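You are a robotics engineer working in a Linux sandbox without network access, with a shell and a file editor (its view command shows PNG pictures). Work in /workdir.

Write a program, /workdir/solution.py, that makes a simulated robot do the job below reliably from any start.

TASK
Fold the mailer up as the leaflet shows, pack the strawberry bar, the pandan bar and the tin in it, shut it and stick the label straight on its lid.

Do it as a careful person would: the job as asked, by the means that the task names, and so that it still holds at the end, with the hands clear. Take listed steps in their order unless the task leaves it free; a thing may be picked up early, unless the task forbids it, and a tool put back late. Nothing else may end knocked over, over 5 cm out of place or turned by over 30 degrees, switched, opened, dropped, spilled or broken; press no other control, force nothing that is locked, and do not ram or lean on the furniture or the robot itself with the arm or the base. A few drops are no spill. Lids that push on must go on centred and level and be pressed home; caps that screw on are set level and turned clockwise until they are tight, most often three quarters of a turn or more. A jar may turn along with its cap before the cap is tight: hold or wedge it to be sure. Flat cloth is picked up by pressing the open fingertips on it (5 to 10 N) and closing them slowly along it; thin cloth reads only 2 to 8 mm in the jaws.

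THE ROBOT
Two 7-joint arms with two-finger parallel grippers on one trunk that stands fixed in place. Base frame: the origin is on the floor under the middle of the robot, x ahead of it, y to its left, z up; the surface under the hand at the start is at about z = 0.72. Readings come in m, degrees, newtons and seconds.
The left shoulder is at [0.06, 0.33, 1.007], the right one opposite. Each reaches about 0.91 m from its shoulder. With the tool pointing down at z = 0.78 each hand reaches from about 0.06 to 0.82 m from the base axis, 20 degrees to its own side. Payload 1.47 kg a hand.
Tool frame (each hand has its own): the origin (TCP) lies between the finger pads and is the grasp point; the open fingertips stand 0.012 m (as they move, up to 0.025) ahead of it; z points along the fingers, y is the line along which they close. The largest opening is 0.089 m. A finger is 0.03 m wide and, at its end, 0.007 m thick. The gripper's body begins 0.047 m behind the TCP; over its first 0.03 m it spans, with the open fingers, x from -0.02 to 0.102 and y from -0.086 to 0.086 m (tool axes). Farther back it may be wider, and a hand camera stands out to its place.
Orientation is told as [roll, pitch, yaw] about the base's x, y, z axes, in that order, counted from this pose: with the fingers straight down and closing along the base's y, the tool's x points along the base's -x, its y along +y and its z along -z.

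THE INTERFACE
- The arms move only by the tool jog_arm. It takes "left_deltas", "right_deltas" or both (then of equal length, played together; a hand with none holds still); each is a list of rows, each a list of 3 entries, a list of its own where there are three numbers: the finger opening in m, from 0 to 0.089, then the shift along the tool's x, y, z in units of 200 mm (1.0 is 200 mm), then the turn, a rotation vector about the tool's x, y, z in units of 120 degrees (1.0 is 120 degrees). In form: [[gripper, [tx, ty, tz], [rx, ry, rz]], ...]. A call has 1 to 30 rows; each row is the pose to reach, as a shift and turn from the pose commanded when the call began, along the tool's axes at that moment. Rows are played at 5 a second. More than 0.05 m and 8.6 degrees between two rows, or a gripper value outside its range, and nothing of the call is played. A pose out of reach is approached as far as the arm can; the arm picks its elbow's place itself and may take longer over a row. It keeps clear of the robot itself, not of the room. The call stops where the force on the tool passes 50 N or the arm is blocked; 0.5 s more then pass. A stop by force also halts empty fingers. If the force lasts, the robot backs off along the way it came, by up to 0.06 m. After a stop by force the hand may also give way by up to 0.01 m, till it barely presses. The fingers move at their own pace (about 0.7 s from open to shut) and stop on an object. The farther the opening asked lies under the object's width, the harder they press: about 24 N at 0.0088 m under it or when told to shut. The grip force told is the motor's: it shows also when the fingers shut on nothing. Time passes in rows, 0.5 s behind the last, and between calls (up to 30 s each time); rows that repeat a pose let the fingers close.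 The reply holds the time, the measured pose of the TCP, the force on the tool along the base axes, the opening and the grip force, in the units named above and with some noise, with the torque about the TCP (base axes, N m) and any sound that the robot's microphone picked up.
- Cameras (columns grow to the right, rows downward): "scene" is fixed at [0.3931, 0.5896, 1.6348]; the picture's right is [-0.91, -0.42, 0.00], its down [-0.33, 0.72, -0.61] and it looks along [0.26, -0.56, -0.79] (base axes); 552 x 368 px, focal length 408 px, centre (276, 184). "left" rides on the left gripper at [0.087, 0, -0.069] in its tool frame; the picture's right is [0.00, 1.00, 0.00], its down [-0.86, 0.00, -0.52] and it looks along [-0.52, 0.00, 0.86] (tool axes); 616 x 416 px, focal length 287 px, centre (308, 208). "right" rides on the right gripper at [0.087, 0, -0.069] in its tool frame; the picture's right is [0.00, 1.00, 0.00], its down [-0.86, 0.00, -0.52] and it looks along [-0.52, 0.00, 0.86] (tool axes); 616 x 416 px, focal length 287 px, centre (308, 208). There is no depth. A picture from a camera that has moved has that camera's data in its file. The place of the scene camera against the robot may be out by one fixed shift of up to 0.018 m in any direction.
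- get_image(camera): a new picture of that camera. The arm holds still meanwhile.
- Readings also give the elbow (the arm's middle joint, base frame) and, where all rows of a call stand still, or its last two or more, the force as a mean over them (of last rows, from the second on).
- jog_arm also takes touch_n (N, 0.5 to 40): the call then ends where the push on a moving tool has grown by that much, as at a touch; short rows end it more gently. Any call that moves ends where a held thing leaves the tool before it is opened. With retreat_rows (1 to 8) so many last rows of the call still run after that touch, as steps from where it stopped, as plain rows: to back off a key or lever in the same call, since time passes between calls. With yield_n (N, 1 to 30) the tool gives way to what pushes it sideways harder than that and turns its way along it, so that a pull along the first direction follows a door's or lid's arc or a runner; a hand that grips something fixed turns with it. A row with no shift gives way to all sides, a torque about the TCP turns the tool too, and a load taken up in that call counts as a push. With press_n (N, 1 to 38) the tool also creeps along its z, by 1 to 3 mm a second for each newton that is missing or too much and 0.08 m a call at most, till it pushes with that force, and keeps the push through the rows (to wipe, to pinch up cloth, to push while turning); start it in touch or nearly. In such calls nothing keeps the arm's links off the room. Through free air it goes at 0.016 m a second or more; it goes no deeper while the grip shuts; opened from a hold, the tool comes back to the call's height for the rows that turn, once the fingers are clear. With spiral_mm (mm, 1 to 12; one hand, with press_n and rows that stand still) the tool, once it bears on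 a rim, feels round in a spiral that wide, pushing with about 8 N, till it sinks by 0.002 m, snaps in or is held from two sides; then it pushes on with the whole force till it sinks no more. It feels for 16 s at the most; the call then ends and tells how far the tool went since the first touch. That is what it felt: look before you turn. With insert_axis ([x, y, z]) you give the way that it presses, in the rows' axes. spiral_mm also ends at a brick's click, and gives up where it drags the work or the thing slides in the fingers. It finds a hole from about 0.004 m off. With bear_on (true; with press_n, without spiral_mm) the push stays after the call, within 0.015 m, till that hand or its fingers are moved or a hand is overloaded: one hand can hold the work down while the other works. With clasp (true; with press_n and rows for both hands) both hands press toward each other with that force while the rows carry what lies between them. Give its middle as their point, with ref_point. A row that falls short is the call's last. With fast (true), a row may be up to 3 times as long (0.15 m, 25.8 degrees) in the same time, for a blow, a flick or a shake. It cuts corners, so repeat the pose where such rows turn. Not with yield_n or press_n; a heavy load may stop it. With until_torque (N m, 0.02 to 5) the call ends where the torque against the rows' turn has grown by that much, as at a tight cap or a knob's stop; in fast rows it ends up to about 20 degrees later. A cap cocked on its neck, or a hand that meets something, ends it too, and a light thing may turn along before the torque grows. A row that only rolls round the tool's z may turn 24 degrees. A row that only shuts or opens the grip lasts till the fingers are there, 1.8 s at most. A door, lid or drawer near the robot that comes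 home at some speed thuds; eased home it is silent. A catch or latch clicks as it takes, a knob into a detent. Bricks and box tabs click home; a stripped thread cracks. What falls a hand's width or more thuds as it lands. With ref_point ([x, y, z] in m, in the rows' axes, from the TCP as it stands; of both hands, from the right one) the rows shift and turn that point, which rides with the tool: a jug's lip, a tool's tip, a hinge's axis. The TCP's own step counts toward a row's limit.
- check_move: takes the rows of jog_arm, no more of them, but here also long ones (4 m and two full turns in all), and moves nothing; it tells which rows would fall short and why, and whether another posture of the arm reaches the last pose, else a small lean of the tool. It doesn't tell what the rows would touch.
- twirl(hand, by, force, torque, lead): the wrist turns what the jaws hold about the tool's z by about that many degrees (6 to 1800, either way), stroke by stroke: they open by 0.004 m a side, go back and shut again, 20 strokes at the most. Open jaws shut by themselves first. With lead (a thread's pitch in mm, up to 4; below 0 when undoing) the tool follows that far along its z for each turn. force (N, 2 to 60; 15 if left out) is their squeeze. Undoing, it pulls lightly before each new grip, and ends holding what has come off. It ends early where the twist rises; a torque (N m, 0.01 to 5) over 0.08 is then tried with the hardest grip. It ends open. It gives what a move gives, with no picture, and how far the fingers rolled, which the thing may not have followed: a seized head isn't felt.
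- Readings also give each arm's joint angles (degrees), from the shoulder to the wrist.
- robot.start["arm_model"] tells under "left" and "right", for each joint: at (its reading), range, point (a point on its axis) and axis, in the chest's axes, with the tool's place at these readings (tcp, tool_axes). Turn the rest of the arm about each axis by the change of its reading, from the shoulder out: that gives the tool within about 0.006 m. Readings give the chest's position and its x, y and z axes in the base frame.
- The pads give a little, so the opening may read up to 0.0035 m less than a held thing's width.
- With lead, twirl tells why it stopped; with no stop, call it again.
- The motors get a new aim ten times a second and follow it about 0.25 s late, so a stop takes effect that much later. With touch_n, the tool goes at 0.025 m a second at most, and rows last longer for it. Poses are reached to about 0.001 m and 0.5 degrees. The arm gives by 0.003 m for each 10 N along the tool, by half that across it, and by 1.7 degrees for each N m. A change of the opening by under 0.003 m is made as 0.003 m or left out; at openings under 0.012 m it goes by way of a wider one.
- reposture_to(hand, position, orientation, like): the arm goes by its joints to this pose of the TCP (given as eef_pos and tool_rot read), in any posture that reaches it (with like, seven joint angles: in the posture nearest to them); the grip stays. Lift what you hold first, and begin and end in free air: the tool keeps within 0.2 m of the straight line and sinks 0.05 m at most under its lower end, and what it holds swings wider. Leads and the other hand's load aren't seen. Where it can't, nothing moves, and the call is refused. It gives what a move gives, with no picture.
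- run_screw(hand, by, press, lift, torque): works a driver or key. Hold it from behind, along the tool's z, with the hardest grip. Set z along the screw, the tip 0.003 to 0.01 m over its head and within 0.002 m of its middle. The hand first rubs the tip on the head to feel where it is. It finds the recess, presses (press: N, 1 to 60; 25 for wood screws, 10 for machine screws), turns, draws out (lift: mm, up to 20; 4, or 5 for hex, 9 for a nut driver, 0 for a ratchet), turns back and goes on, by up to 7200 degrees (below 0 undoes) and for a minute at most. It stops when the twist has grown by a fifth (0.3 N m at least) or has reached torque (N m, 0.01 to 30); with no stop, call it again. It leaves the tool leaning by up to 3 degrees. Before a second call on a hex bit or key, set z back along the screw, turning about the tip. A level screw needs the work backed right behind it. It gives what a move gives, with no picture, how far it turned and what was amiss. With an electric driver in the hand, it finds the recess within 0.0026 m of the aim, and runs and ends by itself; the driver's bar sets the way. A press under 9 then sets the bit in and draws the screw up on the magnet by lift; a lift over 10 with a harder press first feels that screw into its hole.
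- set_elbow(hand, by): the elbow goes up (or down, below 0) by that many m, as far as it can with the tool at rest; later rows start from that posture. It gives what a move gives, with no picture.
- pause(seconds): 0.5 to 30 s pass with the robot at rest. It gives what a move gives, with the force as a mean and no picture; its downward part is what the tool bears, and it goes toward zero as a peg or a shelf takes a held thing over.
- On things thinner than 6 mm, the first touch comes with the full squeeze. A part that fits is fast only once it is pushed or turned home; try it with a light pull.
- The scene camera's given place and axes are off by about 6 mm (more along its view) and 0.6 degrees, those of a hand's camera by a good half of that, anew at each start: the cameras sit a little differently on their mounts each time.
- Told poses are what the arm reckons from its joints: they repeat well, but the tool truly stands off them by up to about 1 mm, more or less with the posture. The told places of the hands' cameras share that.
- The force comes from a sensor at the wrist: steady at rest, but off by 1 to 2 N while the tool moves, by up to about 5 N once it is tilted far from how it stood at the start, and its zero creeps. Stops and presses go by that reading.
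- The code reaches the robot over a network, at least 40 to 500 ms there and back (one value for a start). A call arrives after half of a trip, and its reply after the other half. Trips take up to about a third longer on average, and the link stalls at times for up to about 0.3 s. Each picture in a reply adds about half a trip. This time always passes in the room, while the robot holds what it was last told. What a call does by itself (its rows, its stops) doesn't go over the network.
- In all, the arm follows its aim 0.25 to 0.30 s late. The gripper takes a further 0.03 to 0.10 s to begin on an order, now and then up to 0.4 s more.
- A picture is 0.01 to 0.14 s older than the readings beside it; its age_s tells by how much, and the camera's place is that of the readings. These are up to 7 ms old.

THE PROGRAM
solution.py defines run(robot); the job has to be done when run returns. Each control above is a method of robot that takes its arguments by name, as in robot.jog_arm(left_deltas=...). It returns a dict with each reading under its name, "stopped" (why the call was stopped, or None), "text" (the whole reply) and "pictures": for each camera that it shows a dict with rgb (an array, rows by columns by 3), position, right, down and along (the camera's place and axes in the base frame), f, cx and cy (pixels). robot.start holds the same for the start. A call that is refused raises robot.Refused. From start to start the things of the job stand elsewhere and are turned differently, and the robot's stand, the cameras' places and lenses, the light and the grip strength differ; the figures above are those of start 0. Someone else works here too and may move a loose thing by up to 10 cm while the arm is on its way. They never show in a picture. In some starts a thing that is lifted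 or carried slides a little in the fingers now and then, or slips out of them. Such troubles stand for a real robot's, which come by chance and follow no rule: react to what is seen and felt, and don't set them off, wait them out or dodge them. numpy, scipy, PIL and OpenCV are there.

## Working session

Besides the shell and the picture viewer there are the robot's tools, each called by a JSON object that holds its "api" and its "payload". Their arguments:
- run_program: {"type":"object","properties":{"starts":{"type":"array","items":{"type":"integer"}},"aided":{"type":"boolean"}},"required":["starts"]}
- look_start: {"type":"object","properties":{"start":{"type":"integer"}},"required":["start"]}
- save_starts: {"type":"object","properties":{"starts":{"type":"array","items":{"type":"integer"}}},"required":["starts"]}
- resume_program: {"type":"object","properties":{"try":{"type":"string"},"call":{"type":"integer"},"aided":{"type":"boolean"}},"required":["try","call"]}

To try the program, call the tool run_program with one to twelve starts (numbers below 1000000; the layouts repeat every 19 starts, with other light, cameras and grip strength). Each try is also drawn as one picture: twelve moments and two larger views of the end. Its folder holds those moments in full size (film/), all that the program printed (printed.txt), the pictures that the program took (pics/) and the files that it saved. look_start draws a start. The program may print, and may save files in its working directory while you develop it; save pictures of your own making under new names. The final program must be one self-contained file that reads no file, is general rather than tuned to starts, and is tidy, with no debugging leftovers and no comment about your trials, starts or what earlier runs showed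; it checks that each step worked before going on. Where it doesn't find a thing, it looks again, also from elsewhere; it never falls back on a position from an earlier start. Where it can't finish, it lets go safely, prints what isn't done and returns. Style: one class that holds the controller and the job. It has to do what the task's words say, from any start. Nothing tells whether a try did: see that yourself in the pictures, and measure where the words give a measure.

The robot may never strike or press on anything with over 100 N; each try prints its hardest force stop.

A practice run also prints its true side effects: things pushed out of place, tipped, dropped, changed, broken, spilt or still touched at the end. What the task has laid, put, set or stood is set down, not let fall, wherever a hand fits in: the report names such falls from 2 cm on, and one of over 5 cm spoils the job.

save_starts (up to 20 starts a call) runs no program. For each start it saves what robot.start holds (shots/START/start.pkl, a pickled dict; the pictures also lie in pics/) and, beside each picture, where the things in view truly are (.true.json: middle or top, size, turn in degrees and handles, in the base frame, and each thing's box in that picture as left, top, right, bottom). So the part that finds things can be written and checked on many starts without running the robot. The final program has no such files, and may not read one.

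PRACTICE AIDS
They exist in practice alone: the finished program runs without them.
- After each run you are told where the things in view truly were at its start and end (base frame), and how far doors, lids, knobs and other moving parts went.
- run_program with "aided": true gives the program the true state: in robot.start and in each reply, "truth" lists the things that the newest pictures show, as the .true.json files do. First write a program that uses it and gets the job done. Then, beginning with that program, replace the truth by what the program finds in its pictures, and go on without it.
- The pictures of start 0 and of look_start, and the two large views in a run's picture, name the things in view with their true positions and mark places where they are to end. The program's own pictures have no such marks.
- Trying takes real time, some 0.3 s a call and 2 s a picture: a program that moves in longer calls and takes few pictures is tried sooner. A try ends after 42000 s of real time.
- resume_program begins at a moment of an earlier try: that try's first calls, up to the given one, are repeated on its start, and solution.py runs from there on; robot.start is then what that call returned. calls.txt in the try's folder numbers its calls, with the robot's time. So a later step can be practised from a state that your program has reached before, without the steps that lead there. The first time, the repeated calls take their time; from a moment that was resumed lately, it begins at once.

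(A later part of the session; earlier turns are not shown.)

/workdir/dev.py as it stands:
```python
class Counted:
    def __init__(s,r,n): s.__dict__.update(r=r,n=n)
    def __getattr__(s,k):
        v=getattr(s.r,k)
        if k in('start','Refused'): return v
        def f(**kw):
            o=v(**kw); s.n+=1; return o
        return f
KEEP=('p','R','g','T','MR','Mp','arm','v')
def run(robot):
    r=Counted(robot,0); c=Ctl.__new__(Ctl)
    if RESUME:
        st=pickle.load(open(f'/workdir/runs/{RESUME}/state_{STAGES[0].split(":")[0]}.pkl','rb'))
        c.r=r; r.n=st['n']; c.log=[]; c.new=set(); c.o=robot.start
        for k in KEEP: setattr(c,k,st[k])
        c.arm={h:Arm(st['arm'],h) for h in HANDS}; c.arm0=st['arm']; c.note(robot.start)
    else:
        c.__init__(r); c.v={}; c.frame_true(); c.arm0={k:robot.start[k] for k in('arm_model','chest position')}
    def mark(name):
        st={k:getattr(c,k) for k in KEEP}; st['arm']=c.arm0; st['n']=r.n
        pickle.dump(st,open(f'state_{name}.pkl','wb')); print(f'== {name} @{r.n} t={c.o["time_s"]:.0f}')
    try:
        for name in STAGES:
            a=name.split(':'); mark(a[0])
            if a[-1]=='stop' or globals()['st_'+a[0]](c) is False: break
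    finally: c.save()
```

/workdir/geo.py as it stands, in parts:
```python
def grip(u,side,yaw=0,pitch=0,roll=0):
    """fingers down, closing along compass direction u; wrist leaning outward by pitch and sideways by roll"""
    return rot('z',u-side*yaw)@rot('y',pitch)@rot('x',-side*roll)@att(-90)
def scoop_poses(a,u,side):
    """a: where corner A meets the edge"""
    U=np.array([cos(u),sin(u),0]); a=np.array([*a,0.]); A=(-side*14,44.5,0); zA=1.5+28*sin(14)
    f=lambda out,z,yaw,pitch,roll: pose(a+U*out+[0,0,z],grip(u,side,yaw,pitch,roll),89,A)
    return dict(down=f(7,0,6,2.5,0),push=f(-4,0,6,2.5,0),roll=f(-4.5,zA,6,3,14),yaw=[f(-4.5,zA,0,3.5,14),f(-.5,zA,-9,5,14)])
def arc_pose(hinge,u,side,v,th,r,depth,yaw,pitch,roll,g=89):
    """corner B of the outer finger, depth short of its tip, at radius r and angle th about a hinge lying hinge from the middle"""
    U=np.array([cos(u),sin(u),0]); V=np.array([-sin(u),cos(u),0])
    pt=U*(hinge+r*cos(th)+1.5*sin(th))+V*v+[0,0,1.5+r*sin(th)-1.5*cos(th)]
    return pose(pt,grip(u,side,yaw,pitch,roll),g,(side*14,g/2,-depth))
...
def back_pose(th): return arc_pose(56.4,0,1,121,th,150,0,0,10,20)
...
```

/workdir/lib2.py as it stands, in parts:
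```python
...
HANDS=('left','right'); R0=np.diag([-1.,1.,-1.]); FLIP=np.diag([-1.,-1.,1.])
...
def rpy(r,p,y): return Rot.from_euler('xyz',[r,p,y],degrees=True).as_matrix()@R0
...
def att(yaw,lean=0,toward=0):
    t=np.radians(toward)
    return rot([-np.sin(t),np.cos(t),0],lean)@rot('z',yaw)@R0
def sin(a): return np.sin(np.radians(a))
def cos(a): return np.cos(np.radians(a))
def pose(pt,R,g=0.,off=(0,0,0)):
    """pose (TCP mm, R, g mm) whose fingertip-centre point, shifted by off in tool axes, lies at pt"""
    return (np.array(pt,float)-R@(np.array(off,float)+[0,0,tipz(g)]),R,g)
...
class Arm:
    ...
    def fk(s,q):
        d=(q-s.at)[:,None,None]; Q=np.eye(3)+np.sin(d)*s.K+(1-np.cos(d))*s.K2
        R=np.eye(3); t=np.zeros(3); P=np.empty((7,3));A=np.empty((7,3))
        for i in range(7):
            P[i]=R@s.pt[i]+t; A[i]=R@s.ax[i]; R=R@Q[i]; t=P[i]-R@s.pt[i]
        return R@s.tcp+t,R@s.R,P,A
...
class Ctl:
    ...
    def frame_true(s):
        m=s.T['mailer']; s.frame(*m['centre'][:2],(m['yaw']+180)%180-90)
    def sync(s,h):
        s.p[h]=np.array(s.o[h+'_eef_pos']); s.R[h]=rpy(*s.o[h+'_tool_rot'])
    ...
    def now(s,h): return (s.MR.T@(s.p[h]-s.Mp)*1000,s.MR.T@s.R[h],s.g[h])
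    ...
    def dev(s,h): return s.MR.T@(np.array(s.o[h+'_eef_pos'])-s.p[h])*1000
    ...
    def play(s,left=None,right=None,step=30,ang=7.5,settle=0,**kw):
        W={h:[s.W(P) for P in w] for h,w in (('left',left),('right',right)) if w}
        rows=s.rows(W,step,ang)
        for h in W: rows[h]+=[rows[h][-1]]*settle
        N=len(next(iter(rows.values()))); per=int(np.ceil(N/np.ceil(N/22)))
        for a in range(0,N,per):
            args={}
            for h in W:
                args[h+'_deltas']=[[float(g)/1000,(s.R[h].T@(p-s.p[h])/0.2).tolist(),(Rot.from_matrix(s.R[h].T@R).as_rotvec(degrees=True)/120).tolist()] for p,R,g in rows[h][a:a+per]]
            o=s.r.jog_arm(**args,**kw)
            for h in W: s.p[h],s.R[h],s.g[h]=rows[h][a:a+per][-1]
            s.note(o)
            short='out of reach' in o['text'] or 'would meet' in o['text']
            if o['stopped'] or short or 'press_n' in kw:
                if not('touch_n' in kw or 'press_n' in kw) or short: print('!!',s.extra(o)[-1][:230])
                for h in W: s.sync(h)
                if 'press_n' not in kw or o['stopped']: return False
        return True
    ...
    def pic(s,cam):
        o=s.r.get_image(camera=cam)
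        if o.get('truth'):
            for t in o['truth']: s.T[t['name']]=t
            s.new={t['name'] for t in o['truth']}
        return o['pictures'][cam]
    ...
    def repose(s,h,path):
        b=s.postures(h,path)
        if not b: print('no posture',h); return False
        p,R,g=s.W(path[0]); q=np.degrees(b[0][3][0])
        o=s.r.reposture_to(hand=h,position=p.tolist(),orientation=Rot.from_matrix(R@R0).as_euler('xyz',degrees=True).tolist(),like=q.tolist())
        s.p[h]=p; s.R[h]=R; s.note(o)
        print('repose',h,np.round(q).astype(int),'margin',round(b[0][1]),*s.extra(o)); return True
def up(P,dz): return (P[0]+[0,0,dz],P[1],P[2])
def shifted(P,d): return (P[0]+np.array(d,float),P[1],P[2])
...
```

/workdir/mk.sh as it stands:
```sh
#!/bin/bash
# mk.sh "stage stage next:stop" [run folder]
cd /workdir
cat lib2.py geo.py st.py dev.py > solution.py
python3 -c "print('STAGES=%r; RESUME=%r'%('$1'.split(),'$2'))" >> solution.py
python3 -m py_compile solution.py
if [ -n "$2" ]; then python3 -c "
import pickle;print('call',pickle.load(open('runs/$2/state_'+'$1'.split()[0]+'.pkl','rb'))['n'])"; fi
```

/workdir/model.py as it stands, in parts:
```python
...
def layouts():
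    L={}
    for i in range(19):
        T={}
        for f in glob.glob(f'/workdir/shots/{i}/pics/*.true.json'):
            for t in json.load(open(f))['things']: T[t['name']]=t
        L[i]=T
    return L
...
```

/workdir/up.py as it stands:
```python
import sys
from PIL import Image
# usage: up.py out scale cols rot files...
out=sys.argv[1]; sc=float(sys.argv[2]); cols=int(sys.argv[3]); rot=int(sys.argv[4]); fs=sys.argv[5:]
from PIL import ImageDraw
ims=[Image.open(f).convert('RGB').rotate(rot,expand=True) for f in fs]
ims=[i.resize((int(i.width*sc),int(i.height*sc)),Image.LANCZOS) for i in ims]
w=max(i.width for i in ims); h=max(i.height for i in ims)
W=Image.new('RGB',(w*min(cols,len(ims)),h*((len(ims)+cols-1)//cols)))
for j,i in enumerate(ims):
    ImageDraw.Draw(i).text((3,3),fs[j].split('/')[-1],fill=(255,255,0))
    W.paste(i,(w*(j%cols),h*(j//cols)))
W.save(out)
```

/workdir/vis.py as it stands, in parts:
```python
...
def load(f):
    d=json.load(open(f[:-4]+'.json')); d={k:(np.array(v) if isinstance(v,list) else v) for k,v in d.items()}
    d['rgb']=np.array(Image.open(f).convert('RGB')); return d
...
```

```bash
cd /workdir; ls runs/025_start8/pics; python3 up.py v/a.png 1.3 2 180 $(ls runs/025_start8/pics/*left.png | head -2); grep -E "push|roll|yaw" runs/024_start8/printed.txt; python3 - <<'E'
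import pickle,numpy as np
L=pickle.load(open('runs/025_start8/log.pkl','rb'))
for o in L[6:13]:
    print(o['left_eef_pos'],np.round(o['cmd']['left'][0],4),o['left_tool_rot'],o['left_contact_force'],o['left_wrist_torque'])
E
```

```text
000_left.json
000_left.png
000_right.json
000_right.png
000_scene.json
000_scene.png
009_left.json
009_left.png
018_left.json
018_left.png
023_left.json
023_left.png
024_scene.json
024_scene.png
push: F -7.8 -0.9 2.4 d -4.9 -0.1 -0.2 g 88.9/0 |  | 0 0 1 -90.0 
roll: F -8.1 -1.1 0.7 d -4.8 -0.5 -1.2 g 89.1/0 | front=5 | 0 0 1 -90.0 
yaw: F -6.9 -0.1 0.2 d -4.5 0.2 -1.3 g 88.9/1 | front=5 | 0 0 1 -90.0 
[0.6057, 0.1631, 0.7494] [0.606  0.1628 0.749 ] [-2.4, -0.2, -76.7] [-0.2, -0.1, 0.1] [0.0, -0.02, 0.0]
[0.6057, 0.1635, 0.7345] [0.606  0.1628 0.7343] [-2.4, -0.2, -76.7] [-0.1, -0.1, 0.1] [0.0, -0.01, 0.0]
[0.5978, 0.1605, 0.736] [0.5957 0.1592 0.7343] [-2.1, -0.3, -76.5] [3.5, 0.7, 0.1] [0.0, -0.05, 0.05]
[0.5945, 0.1596, 0.7409] [0.5945 0.1615 0.739 ] [-2.6, -13.7, -76.2] [1.0, -2.0, 2.6] [0.4, 0.08, -0.09]
[0.5987, 0.1522, 0.7421] [0.5987 0.1507 0.7405] [-4.8, -14.0, -60.5] [0.9, 1.8, 2.0] [0.01, -0.11, 0.02]
[0.5986, 0.1525, 0.7483] [0.5994 0.152  0.748 ] [-5.9, -14.3, -60.3] [-0.1, 0.5, 0.0] [-0.07, 0.0, 0.01]
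[0.5891, 0.1547, 0.7985] [0.5894 0.1543 0.7985] [-10.4, -17.8, -60.9] [-0.2, 0.4, 0.0] [-0.06, -0.02, 0.02]
```

View /workdir/v/a.png

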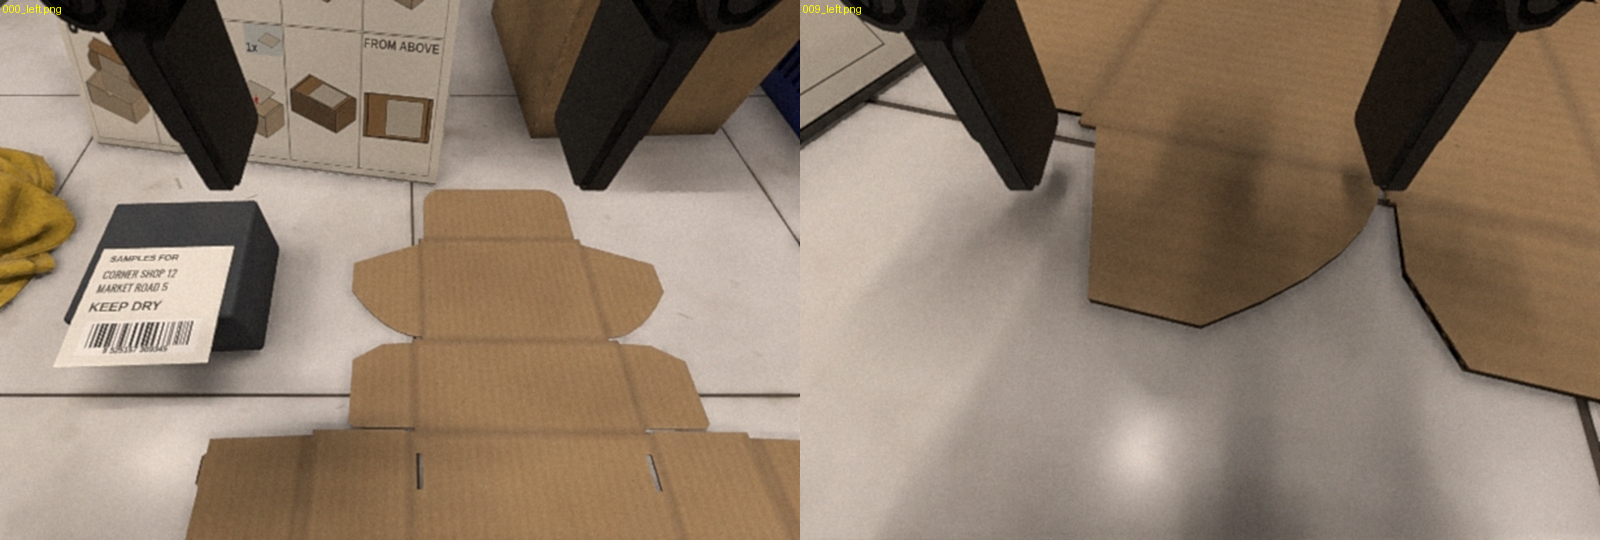

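```bash
cd /workdir; cat > fitk.py <<'E'
exec(open('lib2.py').read())
import glob,re
from scipy.optimize import nnls
A=[];b=[];info=[]
for f in sorted(glob.glob('runs/0[12]*/log.pkl')):
    st=int(re.search(r'start(\d+)',f).group(1)); s=pickle.load(open(f'shots/{st%19}/start.pkl','rb'))
    arm={h:Arm(s,h) for h in HANDS}
    for o in pickle.load(open(f,'rb')):
        if 'cmd' not in o or o.get('stopped'): continue
        for h in HANDS:
            F=np.array(o[h+'_contact_force']); T=np.array(o[h+'_wrist_torque'])
            d=np.array(o[h+'_eef_pos'])-o['cmd'][h][0]
            if np.linalg.norm(F)<4 or np.linalg.norm(d)<1e-3 or np.linalg.norm(d)>0.04: continue
            x,Q,P,Ax=arm[h].fk(np.radians(o[h+'_joint angles']))
            J=np.vstack([np.cross(Ax,x-P).T,Ax.T]); tau=J.T@np.r_[F,T]
            w=Rot.from_matrix(rpy(*o[h+'_tool_rot'])@o['cmd'][h][1].T).as_rotvec()
            W=np.diag([1,1,1,.1,.1,.1])
            A.append(W@(J*tau)); b.append(W@np.r_[d,w]); info.append((f,h,F,d))
A=np.array(A);b=np.array(b); keep=np.ones(len(A),bool)
for it in range(4):
    k,_=nnls(A[keep].reshape(-1,7),b[keep].ravel()); r=np.linalg.norm(A@k-b,axis=1); keep=r<max(3*np.median(r),0.001)
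print(len(A),keep.sum(),'K',1/np.maximum(k,1e-9),'res mm',np.median(r)*1000,np.percentile(r,90)*1000)
for i in range(0,len(A),max(1,len(A)//14)): print(info[i][0][5:8],info[i][1],info[i][2],np.round(info[i][3]*1000,1),np.round((A[i]@k)[:3]*1000,1))
E
python3 fitk.py
```

```text
56 54 K [3.26160227e+02 4.40698861e+02 1.00000000e+09 4.68256816e+03
 1.00000000e+09 3.23740262e+02 2.61929243e+01] res mm 1.1244308214166183 1.9016288349659938
022 left [-9.6  3.  25.8] [ 0.1 -1.9 11.8] [ 1.2 -3.6 11. ]
022 left [-4.5  1.2 21.9] [ 3.2 -2.2 11.4] [ 3.2 -3.2 10.7]
023 left [-0.4  0.  26.7] [ 7.1 -3.7 14.2] [ 6.9 -3.9 14.6]
023 left [ 1.   0.  26.4] [ 8.4 -3.8 15.2] [ 7.7 -3.6 14.8]
023 left [ 1.   0.2 26.6] [ 8.4 -3.8 15.2] [ 7.8 -3.5 14.9]
024 left [-1.3  1.1 27.5] [ 6.5 -3.9 14. ] [ 6.7 -3.5 14.5]
024 right [-8.1 -1.1  0.7] [-4.8 -0.5 -1.2] [-3.6  0.5 -1.4]
024 right [-7.2  0.5 -0.6] [-5.1  0.3 -1.3] [-3.7  1.1 -1.3]
024 left [ 0.1  0.5 25.5] [ 7.2 -3.8 14.6] [ 6.9 -3.4 13.9]
024 left [ 0.3  0.5 25.2] [ 7.2 -3.8 14.6] [ 6.9 -3.3 13.8]
024 left [ 5.2 -1.  21.8] [ 7.7 -2.8 13.5] [ 7.2 -1.7 12.3]
024 left [-0.4  0.4 25.6] [ 7.3 -3.4 14.4] [ 6.7 -3.5 13.9]
025 right [ 2.6  2.8 22.9] [ 2.3  4.  12.9] [ 2.9  5.2 13.8]
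025 right [ 2.6  2.6 22.8] [ 2.2  4.  12.9] [ 3.   5.1 13.7]
```

```bash
cd /workdir; python3 up.py v/a.png 0.6 5 0 $(for i in $(seq 0 18); do echo shots/$i/pics/000_scene.png; done); python3 - <<'E'
exec(open('/workdir/model.py').read())
L=layouts()
for i,T in L.items():
    m=T['mailer']; yaw=(m['yaw']+180)%180-90
    f=lambda n:(np.round(np.array(T[n]['centre'][:2])*1000).astype(int).tolist(),round(T[n]['yaw'])) if n in T else None
    print(i,np.round(np.array(m['centre'][:2])*1000).astype(int),round(yaw),'feeder',f('label feeder'),'board',f('sample board'),'tin',f('tin')[0] if f('tin') else None,[k for k in T if not k.startswith(('mailer','label','sample','tin','straw','pandan'))])
E
```

```text
0 [498   5] 18 feeder None board ([678, -271], -119) tin [650, -333] []
1 [372 -25] -7 feeder None board ([568, -335], -100) tin [561, -403] []
2 [453  88] -4 feeder ([686, 390], -113) board None tin [696, -263] []
3 [424  41] -4 feeder ([568, 303], -101) board None tin [637, -331] []
4 [377 -13] 14 feeder ([601, 257], -106) board ([557, -307], -98) tin [552, -375] []
5 [388 100] 2 feeder ([597, 340], -107) board None tin [579, -154] []
6 [401  29] 13 feeder None board ([489, -322], -86) tin [499, -390] ['near empty carton flap']
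7 [419  91] -21 feeder ([599, 373], -74) board ([565, -231], 85) tin [566, -162] ['near empty carton flap']
8 [415  62] 0 feeder ([586, 343], -88) board None tin [479, -305] []
9 [451  27] 18 feeder None board None tin [673, -287] []
10 [504 124] 2 feeder None board None tin [652, -256] []
11 [407  73] -1 feeder None board ([559, -227], -80) tin [576, -293] []
12 [405  82] 11 feeder None board ([598, -201], -102) tin [589, -268] []
13 [346 150] 7 feeder None board ([566, -113], -91) tin [570, -181] ['near empty carton flap']
14 [524 162] -30 feeder ([770, 387], -89) board None tin [724, -237] []
15 [376  30] 27 feeder None board None tin [583, -287] []
16 [560  16] 3 feeder ([723, 315], -120) board None tin [737, -306] []
17 [467   7] -22 feeder None board ([649, -339], -72) tin [675, -402] []
18 [390   7] 8 feeder None board ([576, -288], 83) tin [579, -220] []
```

View /workdir/v/a.png

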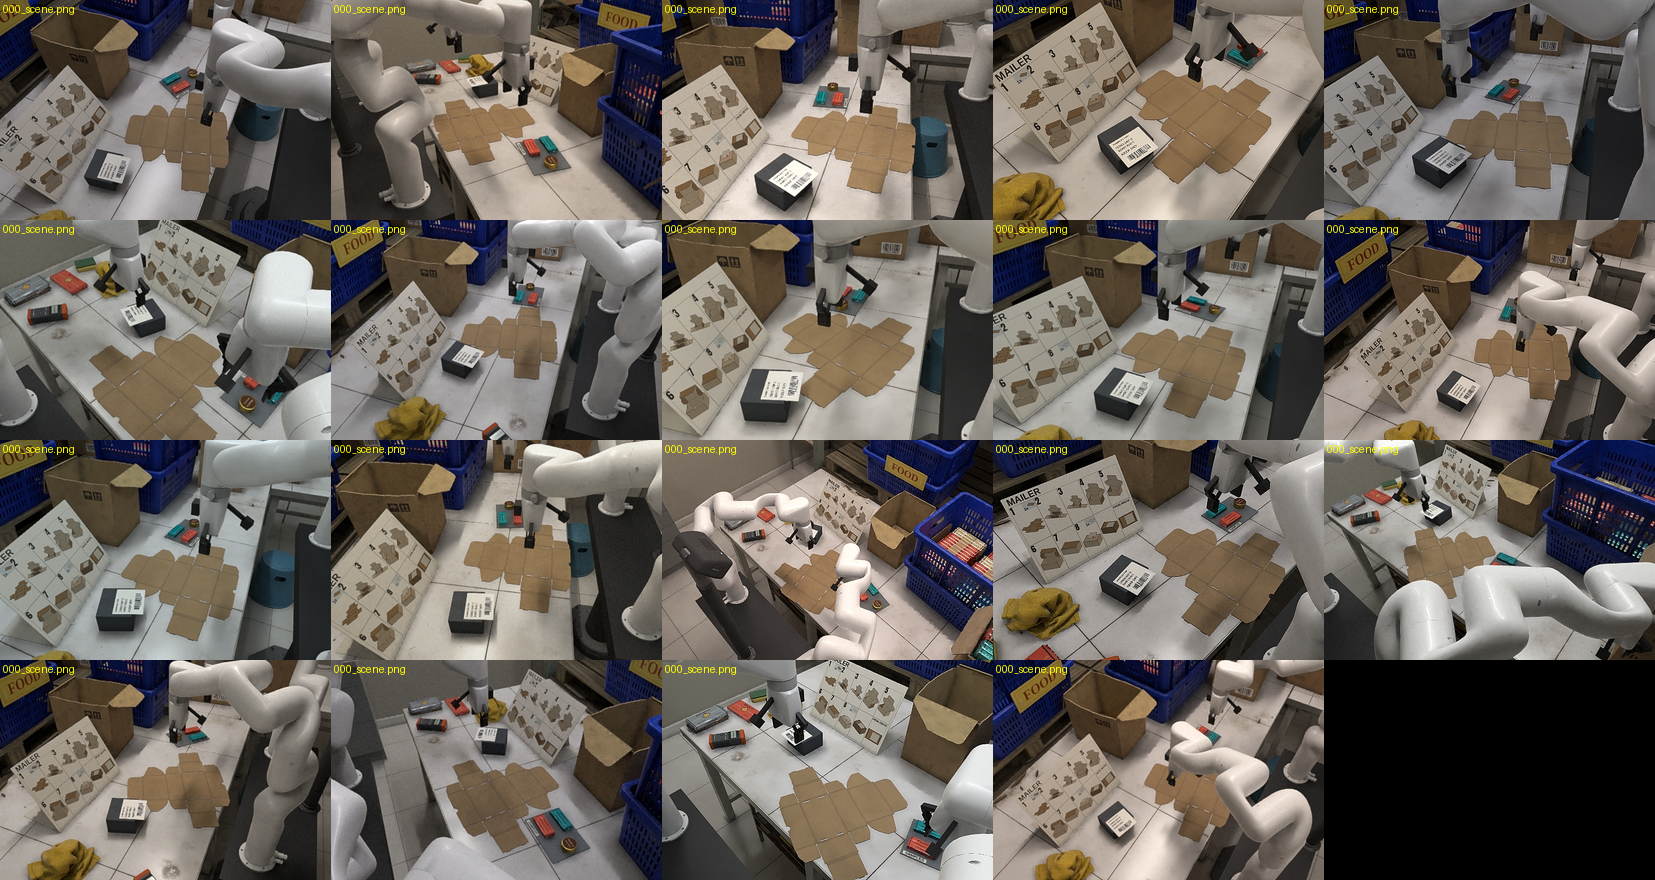

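```bash
cd /workdir; cat >> lib2.py <<'E'
STIFF=np.array([380.,450,1500,2500,1500,330,1e4])
def give(c,h):
    """mm that the tool gives for each N on it, in the mailer's axes"""
    x,Q,P,A=c.arm[h].fk(np.radians(c.o[h+'_joint angles'])); J=c.MR.T@np.cross(A,x-P).T
    return 1000*(J/STIFF)@J.T+0.05*np.eye(3)
def flipped(P): return (P[0],P[1]@FLIP,P[2])
def load(c,h,P,want,n=3,d=None,tol=1.5,axes=None,tag='  load'):
    """aim past P until the force on the tool is want; gives the aim's offset"""
    want=np.array(want,float); C=give(c,h)
    if d is None: d=-C@want
    for i in range(n):
        c.play(**{h:[shifted(P,d)]},step=4,settle=1)
        e=want-c.F(h)
        if axes is not None: e=axes@e
        if np.linalg.norm(e)<tol or i==n-1: break
        d=d-C@e
    c.S(f'{tag}{i}',h)
    return d
def hold(c,h,P,force=25):
    """press closed fingertips down at P"""
    c.play(**{h:[up(P,-8)]},step=4,touch_n=3); P=c.now(h)
    load(c,h,P,[0,0,force],tol=3,tag='hold'); c.v['hold_'+h]=P
def unhold(c,h,dz=30):
    P=c.v['hold_'+h]; c.play(**{h:[P]},step=5); c.play(**{h:[up(P,dz)]})
E
cat > st.py <<'E'
def scoop(c,h,a,u,side,F,force=6):
    """leading pad corner against the edge at a, rolled up, trailing corner swung in; gives the edge's offset"""
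    S=c.S; U=np.array([cos(u),sin(u),0]); Z=np.array([0,0,1.]); a=np.array([*a,0.]); A=(-side*14,44.5,0); zA=28*sin(14)
    f=lambda out,z,yaw,pitch,roll: F(pose(a+U*out+[0,0,z],grip(u,side,yaw,pitch,roll),89,A))
    c.play(**{h:[f(7,10,6,2.5,0)]})
    c.play(**{h:[f(7,-6,6,2.5,0)]},step=2,touch_n=2); z=(c.now(h)[0]-f(7,0,6,2.5,0)[0])[2]; S(f'table {z:.1f}',h)
    P=f(0,z,6,2.5,0); want=U*force+Z*1.5; C=give(c,h)
    c.play(**{h:[f(1,z,6,2.5,0)]},step=3)
    d=load(c,h,P,want,n=4,tol=1.2,axes=np.outer(U,U)+np.outer(Z,Z))
    e=(d+c.dev(h))@U; off=e*U+z*Z; pre=-C@(U*force); print(f'edge {e:.1f} pre',pre.round(1),'d',d.round(1))
    g=lambda *t: shifted(f(*t),off+pre)
    c.play(**{h:[g(0,zA+.5,6,3,14)]},step=5,ang=4); S('roll',h)
    c.play(**{h:[g(0,zA+.5,0,3.5,14),g(4,zA+.5,-9,5,14)]},step=5,ang=3); S('yaw',h)
    return off
BACK=[(5,6,-28,6,14,6),(12,6,-27,8,16,5.5),(22,6,-26,10,18,5),(35,7,-23,10,20,4),(50,8,-17,10,20,2),(65,10,-10,10,20,0),(80,13,-3,10,20,0),(90,15,0,5,20,0)]
def st_back(c):
    S=c.S
    sp=scoop_poses((230.4,95),19.3,1)
    h0=pose([-35,-20,8.0],grip(180,1,0,42,0),0)
    path=[flipped(arc_pose(56.4,0,1,121,t[0],164.8,*t[1:5])) for t in BACK]
    c.repose('left',[up(flipped(sp['down']),150),flipped(sp['down']),path[0],path[-1]])
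    c.repose('right',[up(h0,150),h0])
    c.play(left=[up(flipped(sp['down']),15)],right=[up(h0,10)])
    hold(c,'right',h0)
    off=scoop(c,'left',(230.4,95),19.3,1,flipped); C=give(c,'left')
    path=[shifted(P,off*[cos(t[0]),1,1]-C@np.array([.94*cos(t[0]),.33,.94*sin(t[0])])*t[5]) for P,t in zip(path,BACK)]
    c.play(left=path[:1],step=6,ang=4); S('5','left')
    c.play(left=path[1:2],step=10); S('12','left')
    c.play(left=path[2:3],step=10); S('22','left')
    c.pic('left')
    c.play(left=path[3:5],step=15); S('50','left')
    c.play(left=path[5:],step=15); S('90','left')
    c.pic('left'); c.pic('scene')
    c.play(left=[flipped(arc_pose(56.4,0,1,121,t[0],166,*t[1:5])) for t in BACK[-2:2:-1]],step=20); S('35','left')
    c.pic('left')
E
./mk.sh "back next:stop"
```

```text
(no output)
```

{"api": "run_program", "payload": {"starts": [8], "aided": true}}

```text
start 8: the program ran to its end; ended at 36 s after 26 calls; force stops 0; side effects: mailer is still touched; picture: runs/026_start8/film.png
truly, at the start (base frame, m): mailer middle [0.415, 0.062, 0.721], turned -90.0 degrees; strawberry bar middle [0.591, -0.286, 0.735], turned 170.0 degrees; mailer inside top [0.419, 0.062, 0.723], turned -90.0 degrees; pandan bar middle [0.58, -0.359, 0.735], turned 173.0 degrees; tin middle [0.479, -0.305, 0.738], turned 172.0 degrees; label middle [0.549, 0.342, 0.795], turned -88.0 degrees; mailer left back ear middle [0.508, 0.177, 0.721], turned to 0.0 degrees (shut 90.0, open 0.0); mailer left lid wing middle [0.601, 0.171, 0.721], turned to 0.0 degrees (shut 90.0, open 0.0); mailer back wall middle [0.509, 0.061, 0.721], turned to -0.0 degrees (shut 90.0, open 0.0); mailer left outer wall middle [0.415, 0.193, 0.721], turned to -0.0 degrees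 (shut 90.0, open 0.0); mailer left wall top middle [0.416, 0.234, 0.721], turned to 0.0 degrees (shut 90.0, open 0.0); mailer lid middle [0.601, 0.061, 0.721], turned to -0.0 degrees (shut 90.0, open 0.0); label feeder middle [0.586, 0.343, 0.757], turned -88.0 degrees; mailer left inner wall middle [0.416, 0.274, 0.721], turned to 0.0 degrees (shut 90.0, open 0.0); mailer left front ear middle [0.323, 0.178, 0.721], turned to -0.0 degrees (shut 90.0, open 0.0); mailer tuck flap middle [0.69, 0.06, 0.721], turned to -0.0 degrees (shut 90.0, open 0.0)
truly, at the end (base frame, m): mailer middle [0.403, 0.056, 0.721], turned -90.0 degrees; strawberry bar middle [0.591, -0.286, 0.735], turned 170.0 degrees; mailer inside top [0.407, 0.056, 0.723], turned -90.0 degrees; pandan bar middle [0.58, -0.359, 0.735], turned 173.0 degrees; tin middle [0.479, -0.305, 0.738], turned 172.0 degrees; label middle [0.549, 0.342, 0.795], turned -88.0 degrees; mailer front wall middle [0.309, 0.056, 0.722], turned to 0.0 degrees (shut 90.0, open 0.0); mailer left lid wing middle [0.589, 0.165, 0.722], turned to 0.7 degrees (shut 90.0, open 0.0); mailer right front ear middle [0.31, -0.059, 0.722], turned to 0.0 degrees (shut 90.0, open 0.0); mailer right outer wall middle [0.402, -0.075, 0.721], turned to -0.0 degrees (shut 90.0, open 0.0); mailer left back ear middle [0.496, 0.17, 0.722], turned to 0.0 degrees (shut 90.0, open 0.0); mailer back wall middle [0.497, 0.055, 0.721], turned to -0.0 degrees (shut 90.0, open 0.0); mailer left front ear middle [0.31, 0.171, 0.722], turned to 0.0 degrees (shut 90.0, open 0.0); mailer lid middle [0.589, 0.055, 0.721], turned to 0.0 degrees (shut 90.0, open 0.0); mailer left outer wall middle [0.403, 0.187, 0.722], turned to 0.0 degrees (shut 90.0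, open 0.0); mailer right wall top middle [0.402, -0.116, 0.721], turned to 0.0 degrees (shut 90.0, open 0.0)
truly, parts that move: mailer left back ear turns from 90 (shut) to 0 (open) degrees: 0 at the start, 0 to 0 on the way, 0 at the end; mailer left lid wing turns from 90 (shut) to 0 (open) degrees: 0 at the start, 0 to 0.7 on the way, 0.7 at the end; mailer back wall turns from 90 (shut) to 0 (open) degrees: -0 at the start, -0 to -0 on the way, -0 at the end; mailer left outer wall turns from 90 (shut) to 0 (open) degrees: -0 at the start, -0 to -0 on the way, 0 at the end; mailer left wall top turns from 90 (shut) to 0 (open) degrees: 0 at the start, 0 to 0 on the way, 0 at the end; mailer lid turns from 90 (shut) to 0 (open) degrees: -0 at the start, -0 to -0 on the way, 0 at the end; mailer left inner wall turns from 90 (shut) to 0 (open) degrees: 0 at the start, 0 to 0 on the way, 0 at the end; mailer left front ear turns from 90 (shut) to 0 (open) degrees: -0 at the start, -0 to -0 on the way, 0 at the end
== back @0 t=0
repose left [ 17  25   0  97   2  60 -61] margin 42
repose right [ 73  23   4 115 119 -50  31] margin 45
hold2: F 2.1 1.7 22.3 d 2.1 3.4 12.3 g 0.0/19 |  | 0 0 1 -90.0 
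table 0.4: F -0.4 -0.1 0.6 d 0.0 0.0 0.0 g 88.9/0 |  | -1 0 2 -90.0 
  load3: F 2.1 2.6 4.0 d 2.8 2.2 2.1 g 88.9/0 |  | -6 -3 1 -91.0 
edge -7.5 pre [-3.5 -3.3 -2.2] d [-8.1 -9.6 -2.9]
roll: F -0.1 0.5 3.3 d 0.7 -0.8 1.6 g 88.9/0 |  | -8 -4 1 -91.0 
yaw: F 0.9 1.8 3.5 d 1.2 0.8 1.7 g 88.9/0 |  | -10 -5 1 -90.0 
5: F -0.3 0.4 -0.2 d -0.7 0.1 -0.4 g 88.9/0 | Llidwing=1 | -12 -6 2 -90.0 
12: F -0.1 0.4 -0.1 d -0.4 0.1 -0.0 g 88.9/0 | Llidwing=1 | -12 -6 2 -90.0 
22: F -0.1 0.5 0.0 d -0.5 0.5 -0.1 g 88.9/0 | Llidwing=1 | -12 -6 2 -90.0 
50: F 0.0 0.4 -0.2 d -1.0 0.1 -0.4 g 88.9/0 | Llidwing=1 | -12 -6 1 -90.0 
90: F -0.2 0.3 0.1 d -0.0 0.0 -0.7 g 88.9/0 |  | -12 -6 1 -90.0 
35: F 0.0 0.2 0.1 d 0.2 -0.3 -0.2 g 88.9/0 | Llidwing=1 | -12 -6 1 -90.0 
== next @26 t=36
```

```bash
cd /workdir; cat > lg.py <<'E'
import pickle,sys,numpy as np,glob
np.set_printoptions(suppress=True,linewidth=200)
L=pickle.load(open(glob.glob(f'/workdir/runs/{sys.argv[1]}*/log.pkl')[0],'rb'))
for i in range(int(sys.argv[2]),min(len(L),int(sys.argv[3]))):
    o=L[i]; m=[t for t in o.get('truth') or [] if t['name']=='mailer']
    print(i,*[f"{h[0]} {np.round(np.array(o[h+'_eef_pos'])*1000,1)} d{np.round((np.array(o[h+'_eef_pos'])-o['cmd'][h][0])*1000,1)} F{o[h+'_contact_force']} T{o[h+'_wrist_torque']}" for h in (sys.argv[4:] or ('left','right'))],m[0]['centre'] if m else '')
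E
python3 lg.py 026 4 16; python3 up.py v/a.png 1.3 2 0 $(ls runs/026_start8/pics/*scene.png | tail -1) $(ls runs/026_start8/film/* | sed -n 6p)
```

```text
4 l [605.7 163.1 749. ] d[-0.3  0.3 -0. ] F[-0.1, -0.2, 0.0] T[0.02, 0.0, 0.0] r [363.8  42.  744.2] d[0.1 0.  6.1] F[0.5, 0.2, 0.3] T[-0.03, -0.02, 0.08] [0.415, 0.062, 0.722]
5 l [605.5 162.9 749. ] d[-0.5  0.1 -0. ] F[-0.1, -0.1, -0.1] T[0.0, -0.01, 0.0] r [363.3  41.8 743.8] d[ 3.8  4.5 14.8] F[3.9, 2.1, 27.2] T[-0.02, -0.16, 0.13] [0.415, 0.062, 0.721]
6 l [605.5 162.9 749. ] d[-0.5  0.1 -0. ] F[-0.2, -0.2, -0.1] T[0.01, -0.02, 0.0] r [363.4  41.8 743.8] d[ 2.   4.2 12.4] F[1.5, 2.4, 24.0] T[0.0, -0.1, 0.06] [0.415, 0.062, 0.721]
7 l [605.5 162.9 749. ] d[-0.5  0.1 -0. ] F[-0.2, -0.2, -0.1] T[0.01, -0.03, 0.0] r [363.4  41.8 743.8] d[ 2.1  3.4 12.3] F[2.1, 1.7, 22.3] T[-0.02, -0.1, 0.07] [0.415, 0.062, 0.721]
8 l [605.9 162.8 743.8] d[-0.1 -0.  -0.2] F[-0.1, 0.0, 0.2] T[-0.02, 0.0, 0.01] r [363.4  41.8 743.8] d[ 2.1  3.4 12.3] F[2.0, 1.6, 22.4] T[-0.02, -0.11, 0.08] [0.415, 0.062, 0.721]
9 l [605.8 162.8 734.4] d[-0.2 -0.   6.4] F[-0.4, -0.1, 0.6] T[0.0, -0.03, 0.0] r [362.7  41.6 744. ] d[ 1.4  3.2 12.5] F[-0.2, -0.1, 1.0] T[-0.06, 0.0, 0.07] [0.414, 0.062, 0.722]
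10 l [600.4 160.8 734.6] d[ 0.  -0.   0.2] F[0.0, 0.0, 0.2] T[0.0, 0.01, 0.0] r [363.1  41.8 744.1] d[ 1.8  3.4 12.6] F[0.2, 0.1, 0.5] T[-0.05, 0.01, 0.08] [0.414, 0.062, 0.722]
11 l [598.1 158.9 733.9] d[2.9 1.4 2.9] F[2.0, 2.2, 4.2] T[0.12, -0.22, 0.07] r [363.   41.8 744.1] d[ 1.7  3.4 12.6] F[0.2, 0.1, 0.4] T[-0.04, -0.01, 0.08] [0.414, 0.062, 0.721]
12 l [596.9 156.9 733.9] d[2.5 1.7 2. ] F[1.6, 2.1, 2.9] T[0.05, -0.14, 0.09] r [362.8  41.8 744.3] d[ 1.5  3.4 12.8] F[-0.1, 0.1, 0.4] T[-0.05, -0.01, 0.07] [0.412, 0.061, 0.721]
13 l [595.  154.8 733.9] d[2.2 1.8 2.2] F[1.9, 2.0, 2.9] T[0.06, -0.13, 0.1] r [362.9  41.8 744.1] d[ 1.6  3.4 12.6] F[-0.1, 0.1, 0.5] T[-0.04, 0.01, 0.08] [0.41, 0.059, 0.721]
14 l [594.1 153.1 733.6] d[2.8 2.2 2.1] F[2.1, 2.6, 4.0] T[0.09, -0.2, 0.12] r [362.9  41.8 744.3] d[ 1.6  3.4 12.8] F[-0.2, 0.2, 0.8] T[-0.05, 0.01, 0.07] [0.409, 0.059, 0.721]
15 l [588.9 156.4 737.7] d[ 0.7 -0.8  1.6] F[-0.1, 0.5, 3.3] T[0.02, -0.18, 0.01] r [362.9  41.7 744.1] d[ 1.6  3.3 12.6] F[0.0, 0.0, 0.4] T[-0.02, -0.01, 0.1] [0.407, 0.058, 0.721]
```

View /workdir/v/a.png

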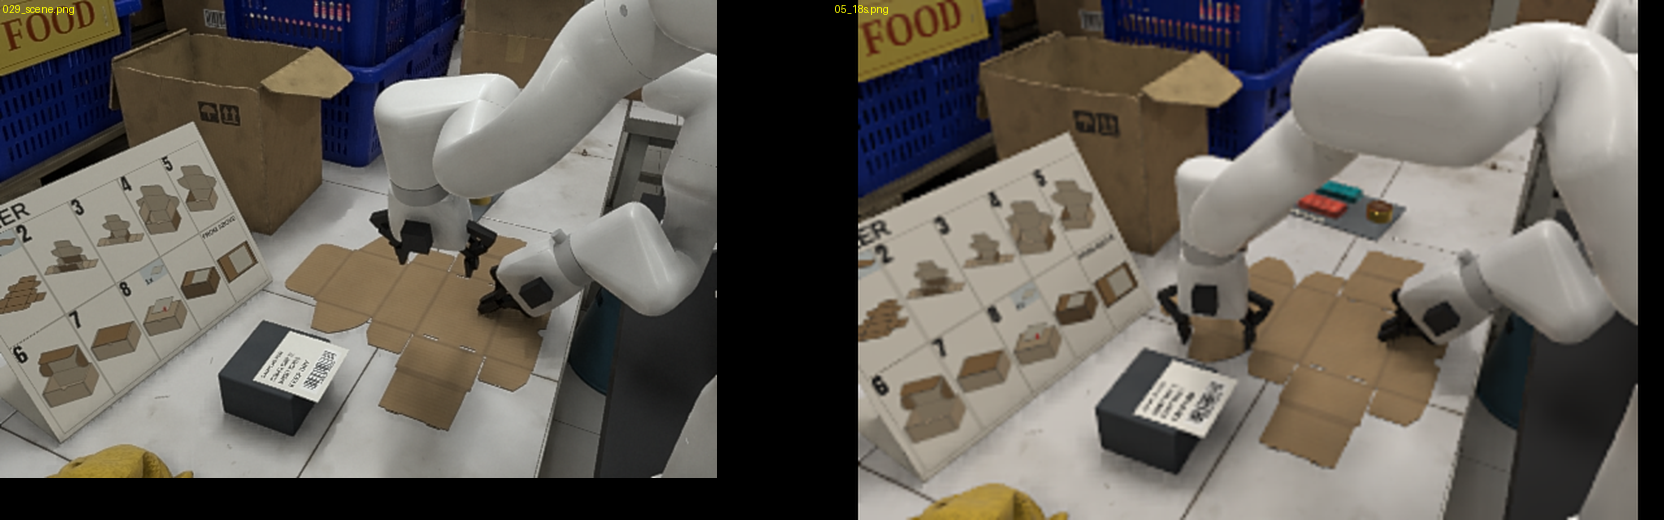

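```bash
cd /workdir; python3 - <<'E'
s=open('lib2.py').read()
s=s.replace("""                for h in W: s.sync(h)
                if 'press_n' not in kw""","""                for h in (HANDS if o['stopped'] else W): s.sync(h)
                if 'press_n' not in kw""")
open('lib2.py','w').write(s)
s=open('st.py').read()
s=s.replace("def scoop(c,h,a,u,side,F,force=6):","def scoop(c,h,a,u,side,F,holder,force=7):")
s=s.replace("    P=f(0,z,6,2.5,0);","    holder()\n    P=f(0,z,6,2.5,0);")
s=s.replace("    hold(c,'right',h0)\n    off=scoop(c,'left',(230.4,95),19.3,1,flipped)","    off=scoop(c,'left',(230.4,95),19.3,1,flipped,lambda:hold(c,'right',h0,28))")
open('st.py','w').write(s)
E
./mk.sh "back next:stop"
```

```text
(no output)
```

{"api": "run_program", "payload": {"starts": [8], "aided": true}}

```text
start 8: the program ran to its end; ended at 34 s after 23 calls; force stops 0; side effects: mailer is still touched; picture: runs/027_start8/film.png
truly, at the start (base frame, m): mailer middle [0.415, 0.062, 0.721], turned -90.0 degrees; strawberry bar middle [0.591, -0.286, 0.735], turned 170.0 degrees; mailer inside top [0.419, 0.062, 0.723], turned -90.0 degrees; pandan bar middle [0.58, -0.359, 0.735], turned 173.0 degrees; tin middle [0.479, -0.305, 0.738], turned 172.0 degrees; label middle [0.549, 0.342, 0.795], turned -88.0 degrees; mailer left back ear middle [0.508, 0.177, 0.721], turned to 0.0 degrees (shut 90.0, open 0.0); mailer left lid wing middle [0.601, 0.171, 0.721], turned to 0.0 degrees (shut 90.0, open 0.0); mailer back wall middle [0.509, 0.061, 0.721], turned to -0.0 degrees (shut 90.0, open 0.0); mailer left outer wall middle [0.415, 0.193, 0.721], turned to -0.0 degrees (shut 90.0, open 0.0); mailer left wall top middle [0.416, 0.234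, 0.721], turned to 0.0 degrees (shut 90.0, open 0.0); mailer lid middle [0.601, 0.061, 0.721], turned to -0.0 degrees (shut 90.0, open 0.0); label feeder middle [0.586, 0.343, 0.757], turned -88.0 degrees; mailer left inner wall middle [0.416, 0.274, 0.721], turned to 0.0 degrees (shut 90.0, open 0.0); mailer left front ear middle [0.323, 0.178, 0.721], turned to -0.0 degrees (shut 90.0, open 0.0); mailer tuck flap middle [0.69, 0.06, 0.721], turned to -0.0 degrees (shut 90.0, open 0.0)
truly, at the end (base frame, m): mailer middle [0.414, 0.062, 0.721], turned -90.0 degrees; strawberry bar middle [0.591, -0.286, 0.735], turned 170.0 degrees; mailer inside top [0.418, 0.062, 0.723], turned -90.0 degrees; pandan bar middle [0.58, -0.359, 0.735], turned 173.0 degrees; tin middle [0.479, -0.305, 0.738], turned 172.0 degrees; label middle [0.549, 0.342, 0.795], turned -88.0 degrees; mailer left lid wing middle [0.578, 0.171, 0.794], turned to 1.4 degrees (shut 90.0, open 0.0); mailer front wall middle [0.32, 0.062, 0.722], turned to 0.0 degrees (shut 90.0, open 0.0); mailer lid middle [0.578, 0.061, 0.794], turned to 0.6 degrees (shut 90.0, open 0.0); mailer right front ear middle [0.321, -0.053, 0.722], turned to 0.0 degrees (shut 90.0, open 0.0); mailer left back ear middle [0.501, 0.177, 0.742], turned to 0.0 degrees (shut 90.0, open 0.0); mailer tuck flap middle [0.651, 0.061, 0.844], turned to -0.0 degrees (shut 90.0, open 0.0); mailer right outer wall middle [0.413, -0.069, 0.722], turned to 0.0 degrees (shut 90.0, open 0.0); mailer back wall middle [0.502, 0.061, 0.742], turned to 33.8 degrees (shut 90.0, open 0.0); mailer left front ear middle [0.322, 0.177, 0.722], turned to 0.0 degrees (shut 90.0, open 0.0); mailer right wall top middle [0.413, -0.11, 0.722], turned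 to 0.0 degrees (shut 90.0, open 0.0)
truly, parts that move: mailer left back ear turns from 90 (shut) to 0 (open) degrees: 0 at the start, 0 to 0 on the way, 0 at the end; mailer left lid wing turns from 90 (shut) to 0 (open) degrees: 0 at the start, 0 to 11.5 on the way, 1.4 at the end; mailer back wall turns from 90 (shut) to 0 (open) degrees: -0 at the start, -0 to 85.4 on the way, 33.8 at the end; mailer left outer wall turns from 90 (shut) to 0 (open) degrees: -0 at the start, -0 to -0 on the way, -0 at the end; mailer left wall top turns from 90 (shut) to 0 (open) degrees: 0 at the start, 0 to 0 on the way, 0 at the end; mailer lid turns from 90 (shut) to 0 (open) degrees: -0 at the start, -0 to 12.1 on the way, 0.6 at the end; mailer left inner wall turns from 90 (shut) to 0 (open) degrees: 0 at the start, 0 to 0 on the way, 0 at the end; mailer left front ear turns from 90 (shut) to 0 (open) degrees: -0 at the start, -0 to -0 on the way, 0 at the end
== back @0 t=0
repose left [ 17  25   0  97   2  60 -61] margin 42
repose right [ 73  23   4 115 119 -50  31] margin 45
table 0.6: F -0.2 0.0 0.3 d 0.0 0.0 0.0 g 88.9/0 |  | 0 0 1 -90.0 
hold1: F 2.2 1.6 27.5 d 3.5 3.8 14.3 g 0.0/18 |  | 0 0 1 -90.0 
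  load1: F 6.6 2.9 1.6 d 4.5 3.4 2.8 g 88.9/0 |  | 0 0 1 -90.0 
edge -1.5 pre [-4.1 -3.9 -2.6] d [-5.6 -5.1 -3.5]
roll: F 6.7 1.6 -0.1 d 4.1 1.9 1.9 g 88.9/0 | back=2 lid=1 | -1 0 2 -90.0 
yaw: F 6.0 3.5 0.4 d 4.3 3.3 2.0 g 88.9/0 | back=1 lid=2 | -1 0 1 -90.0 
5: F 5.8 4.0 -0.1 d 3.6 3.2 1.3 g 89.1/0 | back=3 Llidwing=2 lid=2 | -1 0 1 -90.0 
12: F 5.0 3.7 -0.1 d 3.0 2.8 1.3 g 88.9/0 | back=7 Llidwing=7 lid=6 | -1 0 2 -90.0 
22: F 4.6 2.3 0.3 d 2.4 2.1 1.4 g 88.9/0 | back=13 Llidwing=12 lid=11 | -1 0 2 -90.0 
50: F 2.4 2.0 0.2 d 1.4 0.8 0.7 g 88.9/0 | back=41 Llidwing=9 lid=12 | -1 0 2 -90.0 
90: F 0.9 0.7 -0.3 d -0.7 -0.3 -0.3 g 88.9/0 | back=85 Llidwing=3 lid=8 | -1 0 2 -90.0 
35: F -0.1 0.8 -0.3 d -0.1 -0.8 0.3 g 88.9/0 | back=34 Llidwing=1 | -1 0 1 -90.0 
== next @23 t=34
```

```bash
cd /workdir; python3 - <<'E'
s=open('st.py').read()
i=s.index("    c.play(left=path[:1],step=6")
s=s[:i]+'''    c.play(left=path[:1],step=6,ang=4); c.play(left=path[1:3],step=10); S('22','left')
    c.play(left=path[3:],step=15); S('90','left')
    back=[flipped(arc_pose(56.4,0,1,121,t[0],166,*t[1:5])) for t in BACK[-2:2:-1]]
    c.play(left=back+[shifted(back[-1],[14,0,-4]),shifted(back[-1],[20,0,120])],step=25); S('35','left')
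    unhold(c,'right',130)
def side_hold(s): return pose([0,s*185,5],grip(0,s,0,0,12)@(FLIP if s<0 else np.eye(3)),0)
def st_back2(c):
    S=c.S; c.frame_true()
    P=lambda th,r,depth,yaw,pitch: arc_pose(56.4,0,1,121,th,r,depth,yaw,pitch,20)
    path=[P(26,175,12,-19,12),P(28,165,12,-19,12),P(40,165,12,-19,12),P(55,165,12,-15,12),P(70,165,13,-8,10),P(82,165,15,-3,10),P(94,150,0,0,10)]+[back_pose(t) for t in range(105,170,10)]
    h0=side_hold(-1)
    c.repose('left',[up(path[0],150)]+path); c.repose('right',[up(h0,150),h0])
    c.play(left=[up(path[0],20)],right=[up(h0,8)]); hold(c,'right',h0,30)
    c.play(left=path[:3],step=15); S('40','left')
    c.play(left=path[3:7],step=20); S('94','left')
    c.play(left=path[7:10],step=20); S('125','left')
    c.play(left=path[10:12],step=20); S('145','left')
    c.play(left=path[12:13],step=10); S('155','left')
    c.play(left=path[13:14],step=10); S('165','left')
    c.pic('scene')
    c.play(left=path[12:5:-1]+[P(80,150,0,0,20),P(66,165,10,0,20)],step=25); c.pic('scene'); S('rest','left')
    c.play(left=[shifted(c.now('left'),[10,70,30])]); unhold(c,'right',150)
FRONT=[(12,6,-9,5,14,89,6.5),(20,6,-8,7,14,89,6.5),(30,6,-6,12,12,89,5),(40,8,-2,20,8,89,2.5),(47,8,0,25,6,70,1),(54,9,0,28,5,50,0),(62,10,0,30,5,30,0)]
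def front_pose(th): return arc_pose(56.4,180,1,58,th,63,0,0,32,5,25)
def st_front(c):
    S=c.S; c.frame_true()
    sp=scoop_poses((-131,-30),180,1); h0=pose([8,25,4],att(0,15,90),0)
    path=[arc_pose(56.4,180,1,58,t[0],74.6,*t[1:6]) for t in FRONT]
    c.play(left=[shifted(c.now('left'),[-160,0,40])],step=45)
    c.repose('right',[up(sp['down'],130),sp['down'],path[0],path[-1],front_pose(150)]); c.repose('left',[shifted(h0,[-30,40,170]),h0])
    c.play(left=[up(h0,60),up(h0,8)],right=[up(sp['down'],60),up(sp['down'],15)])
    off=scoop(c,'right',(-131,-30),180,1,lambda P:P,lambda:hold(c,'left',h0,28)); C=give(c,'right')
    path=[shifted(P,off*[cos(t[0]),1,1]-C@np.array([-cos(t[0]),0,sin(t[0])])*t[6]) for P,t in zip(path,FRONT)]
    c.play(right=path[:3],step=8); S('30')
    c.play(right=path[3:],step=6); S('62')
    c.play(right=[front_pose(t) for t in (72,85,100)],step=12); S('100')
    c.play(right=[front_pose(t) for t in (85,72)]+[arc_pose(56.4,180,1,58,t,76,12,0,32,5,25) for t in (60,42)],step=12); S('rest')
    unhold(c,'left',110); c.frame_true(); h1=side_hold(1)
    c.play(left=[up(h1,120),up(h1,8)]); hold(c,'left',h1,30)
    c.play(right=[arc_pose(56.4,180,1,58,60,76,12,0,32,5,25)]+[front_pose(t) for t in (72,85,100,115,130)],step=12); S('130')
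    for t in (145,155,162): c.play(right=[front_pose(t)],step=6); S(f'{t}')
    c.play(right=[front_pose(t) for t in (145,130,115,100,85,68)],step=15); c.pic('scene'); S('rest')
    c.play(right=[shifted(c.now('right'),[-15,0,0]),shifted(c.now('right'),[-15,0,100])]); unhold(c,'left',150)
'''
open('st.py','w').write(s)
E
./mk.sh "back back2 front next:stop"
```

```text
(no output)
```

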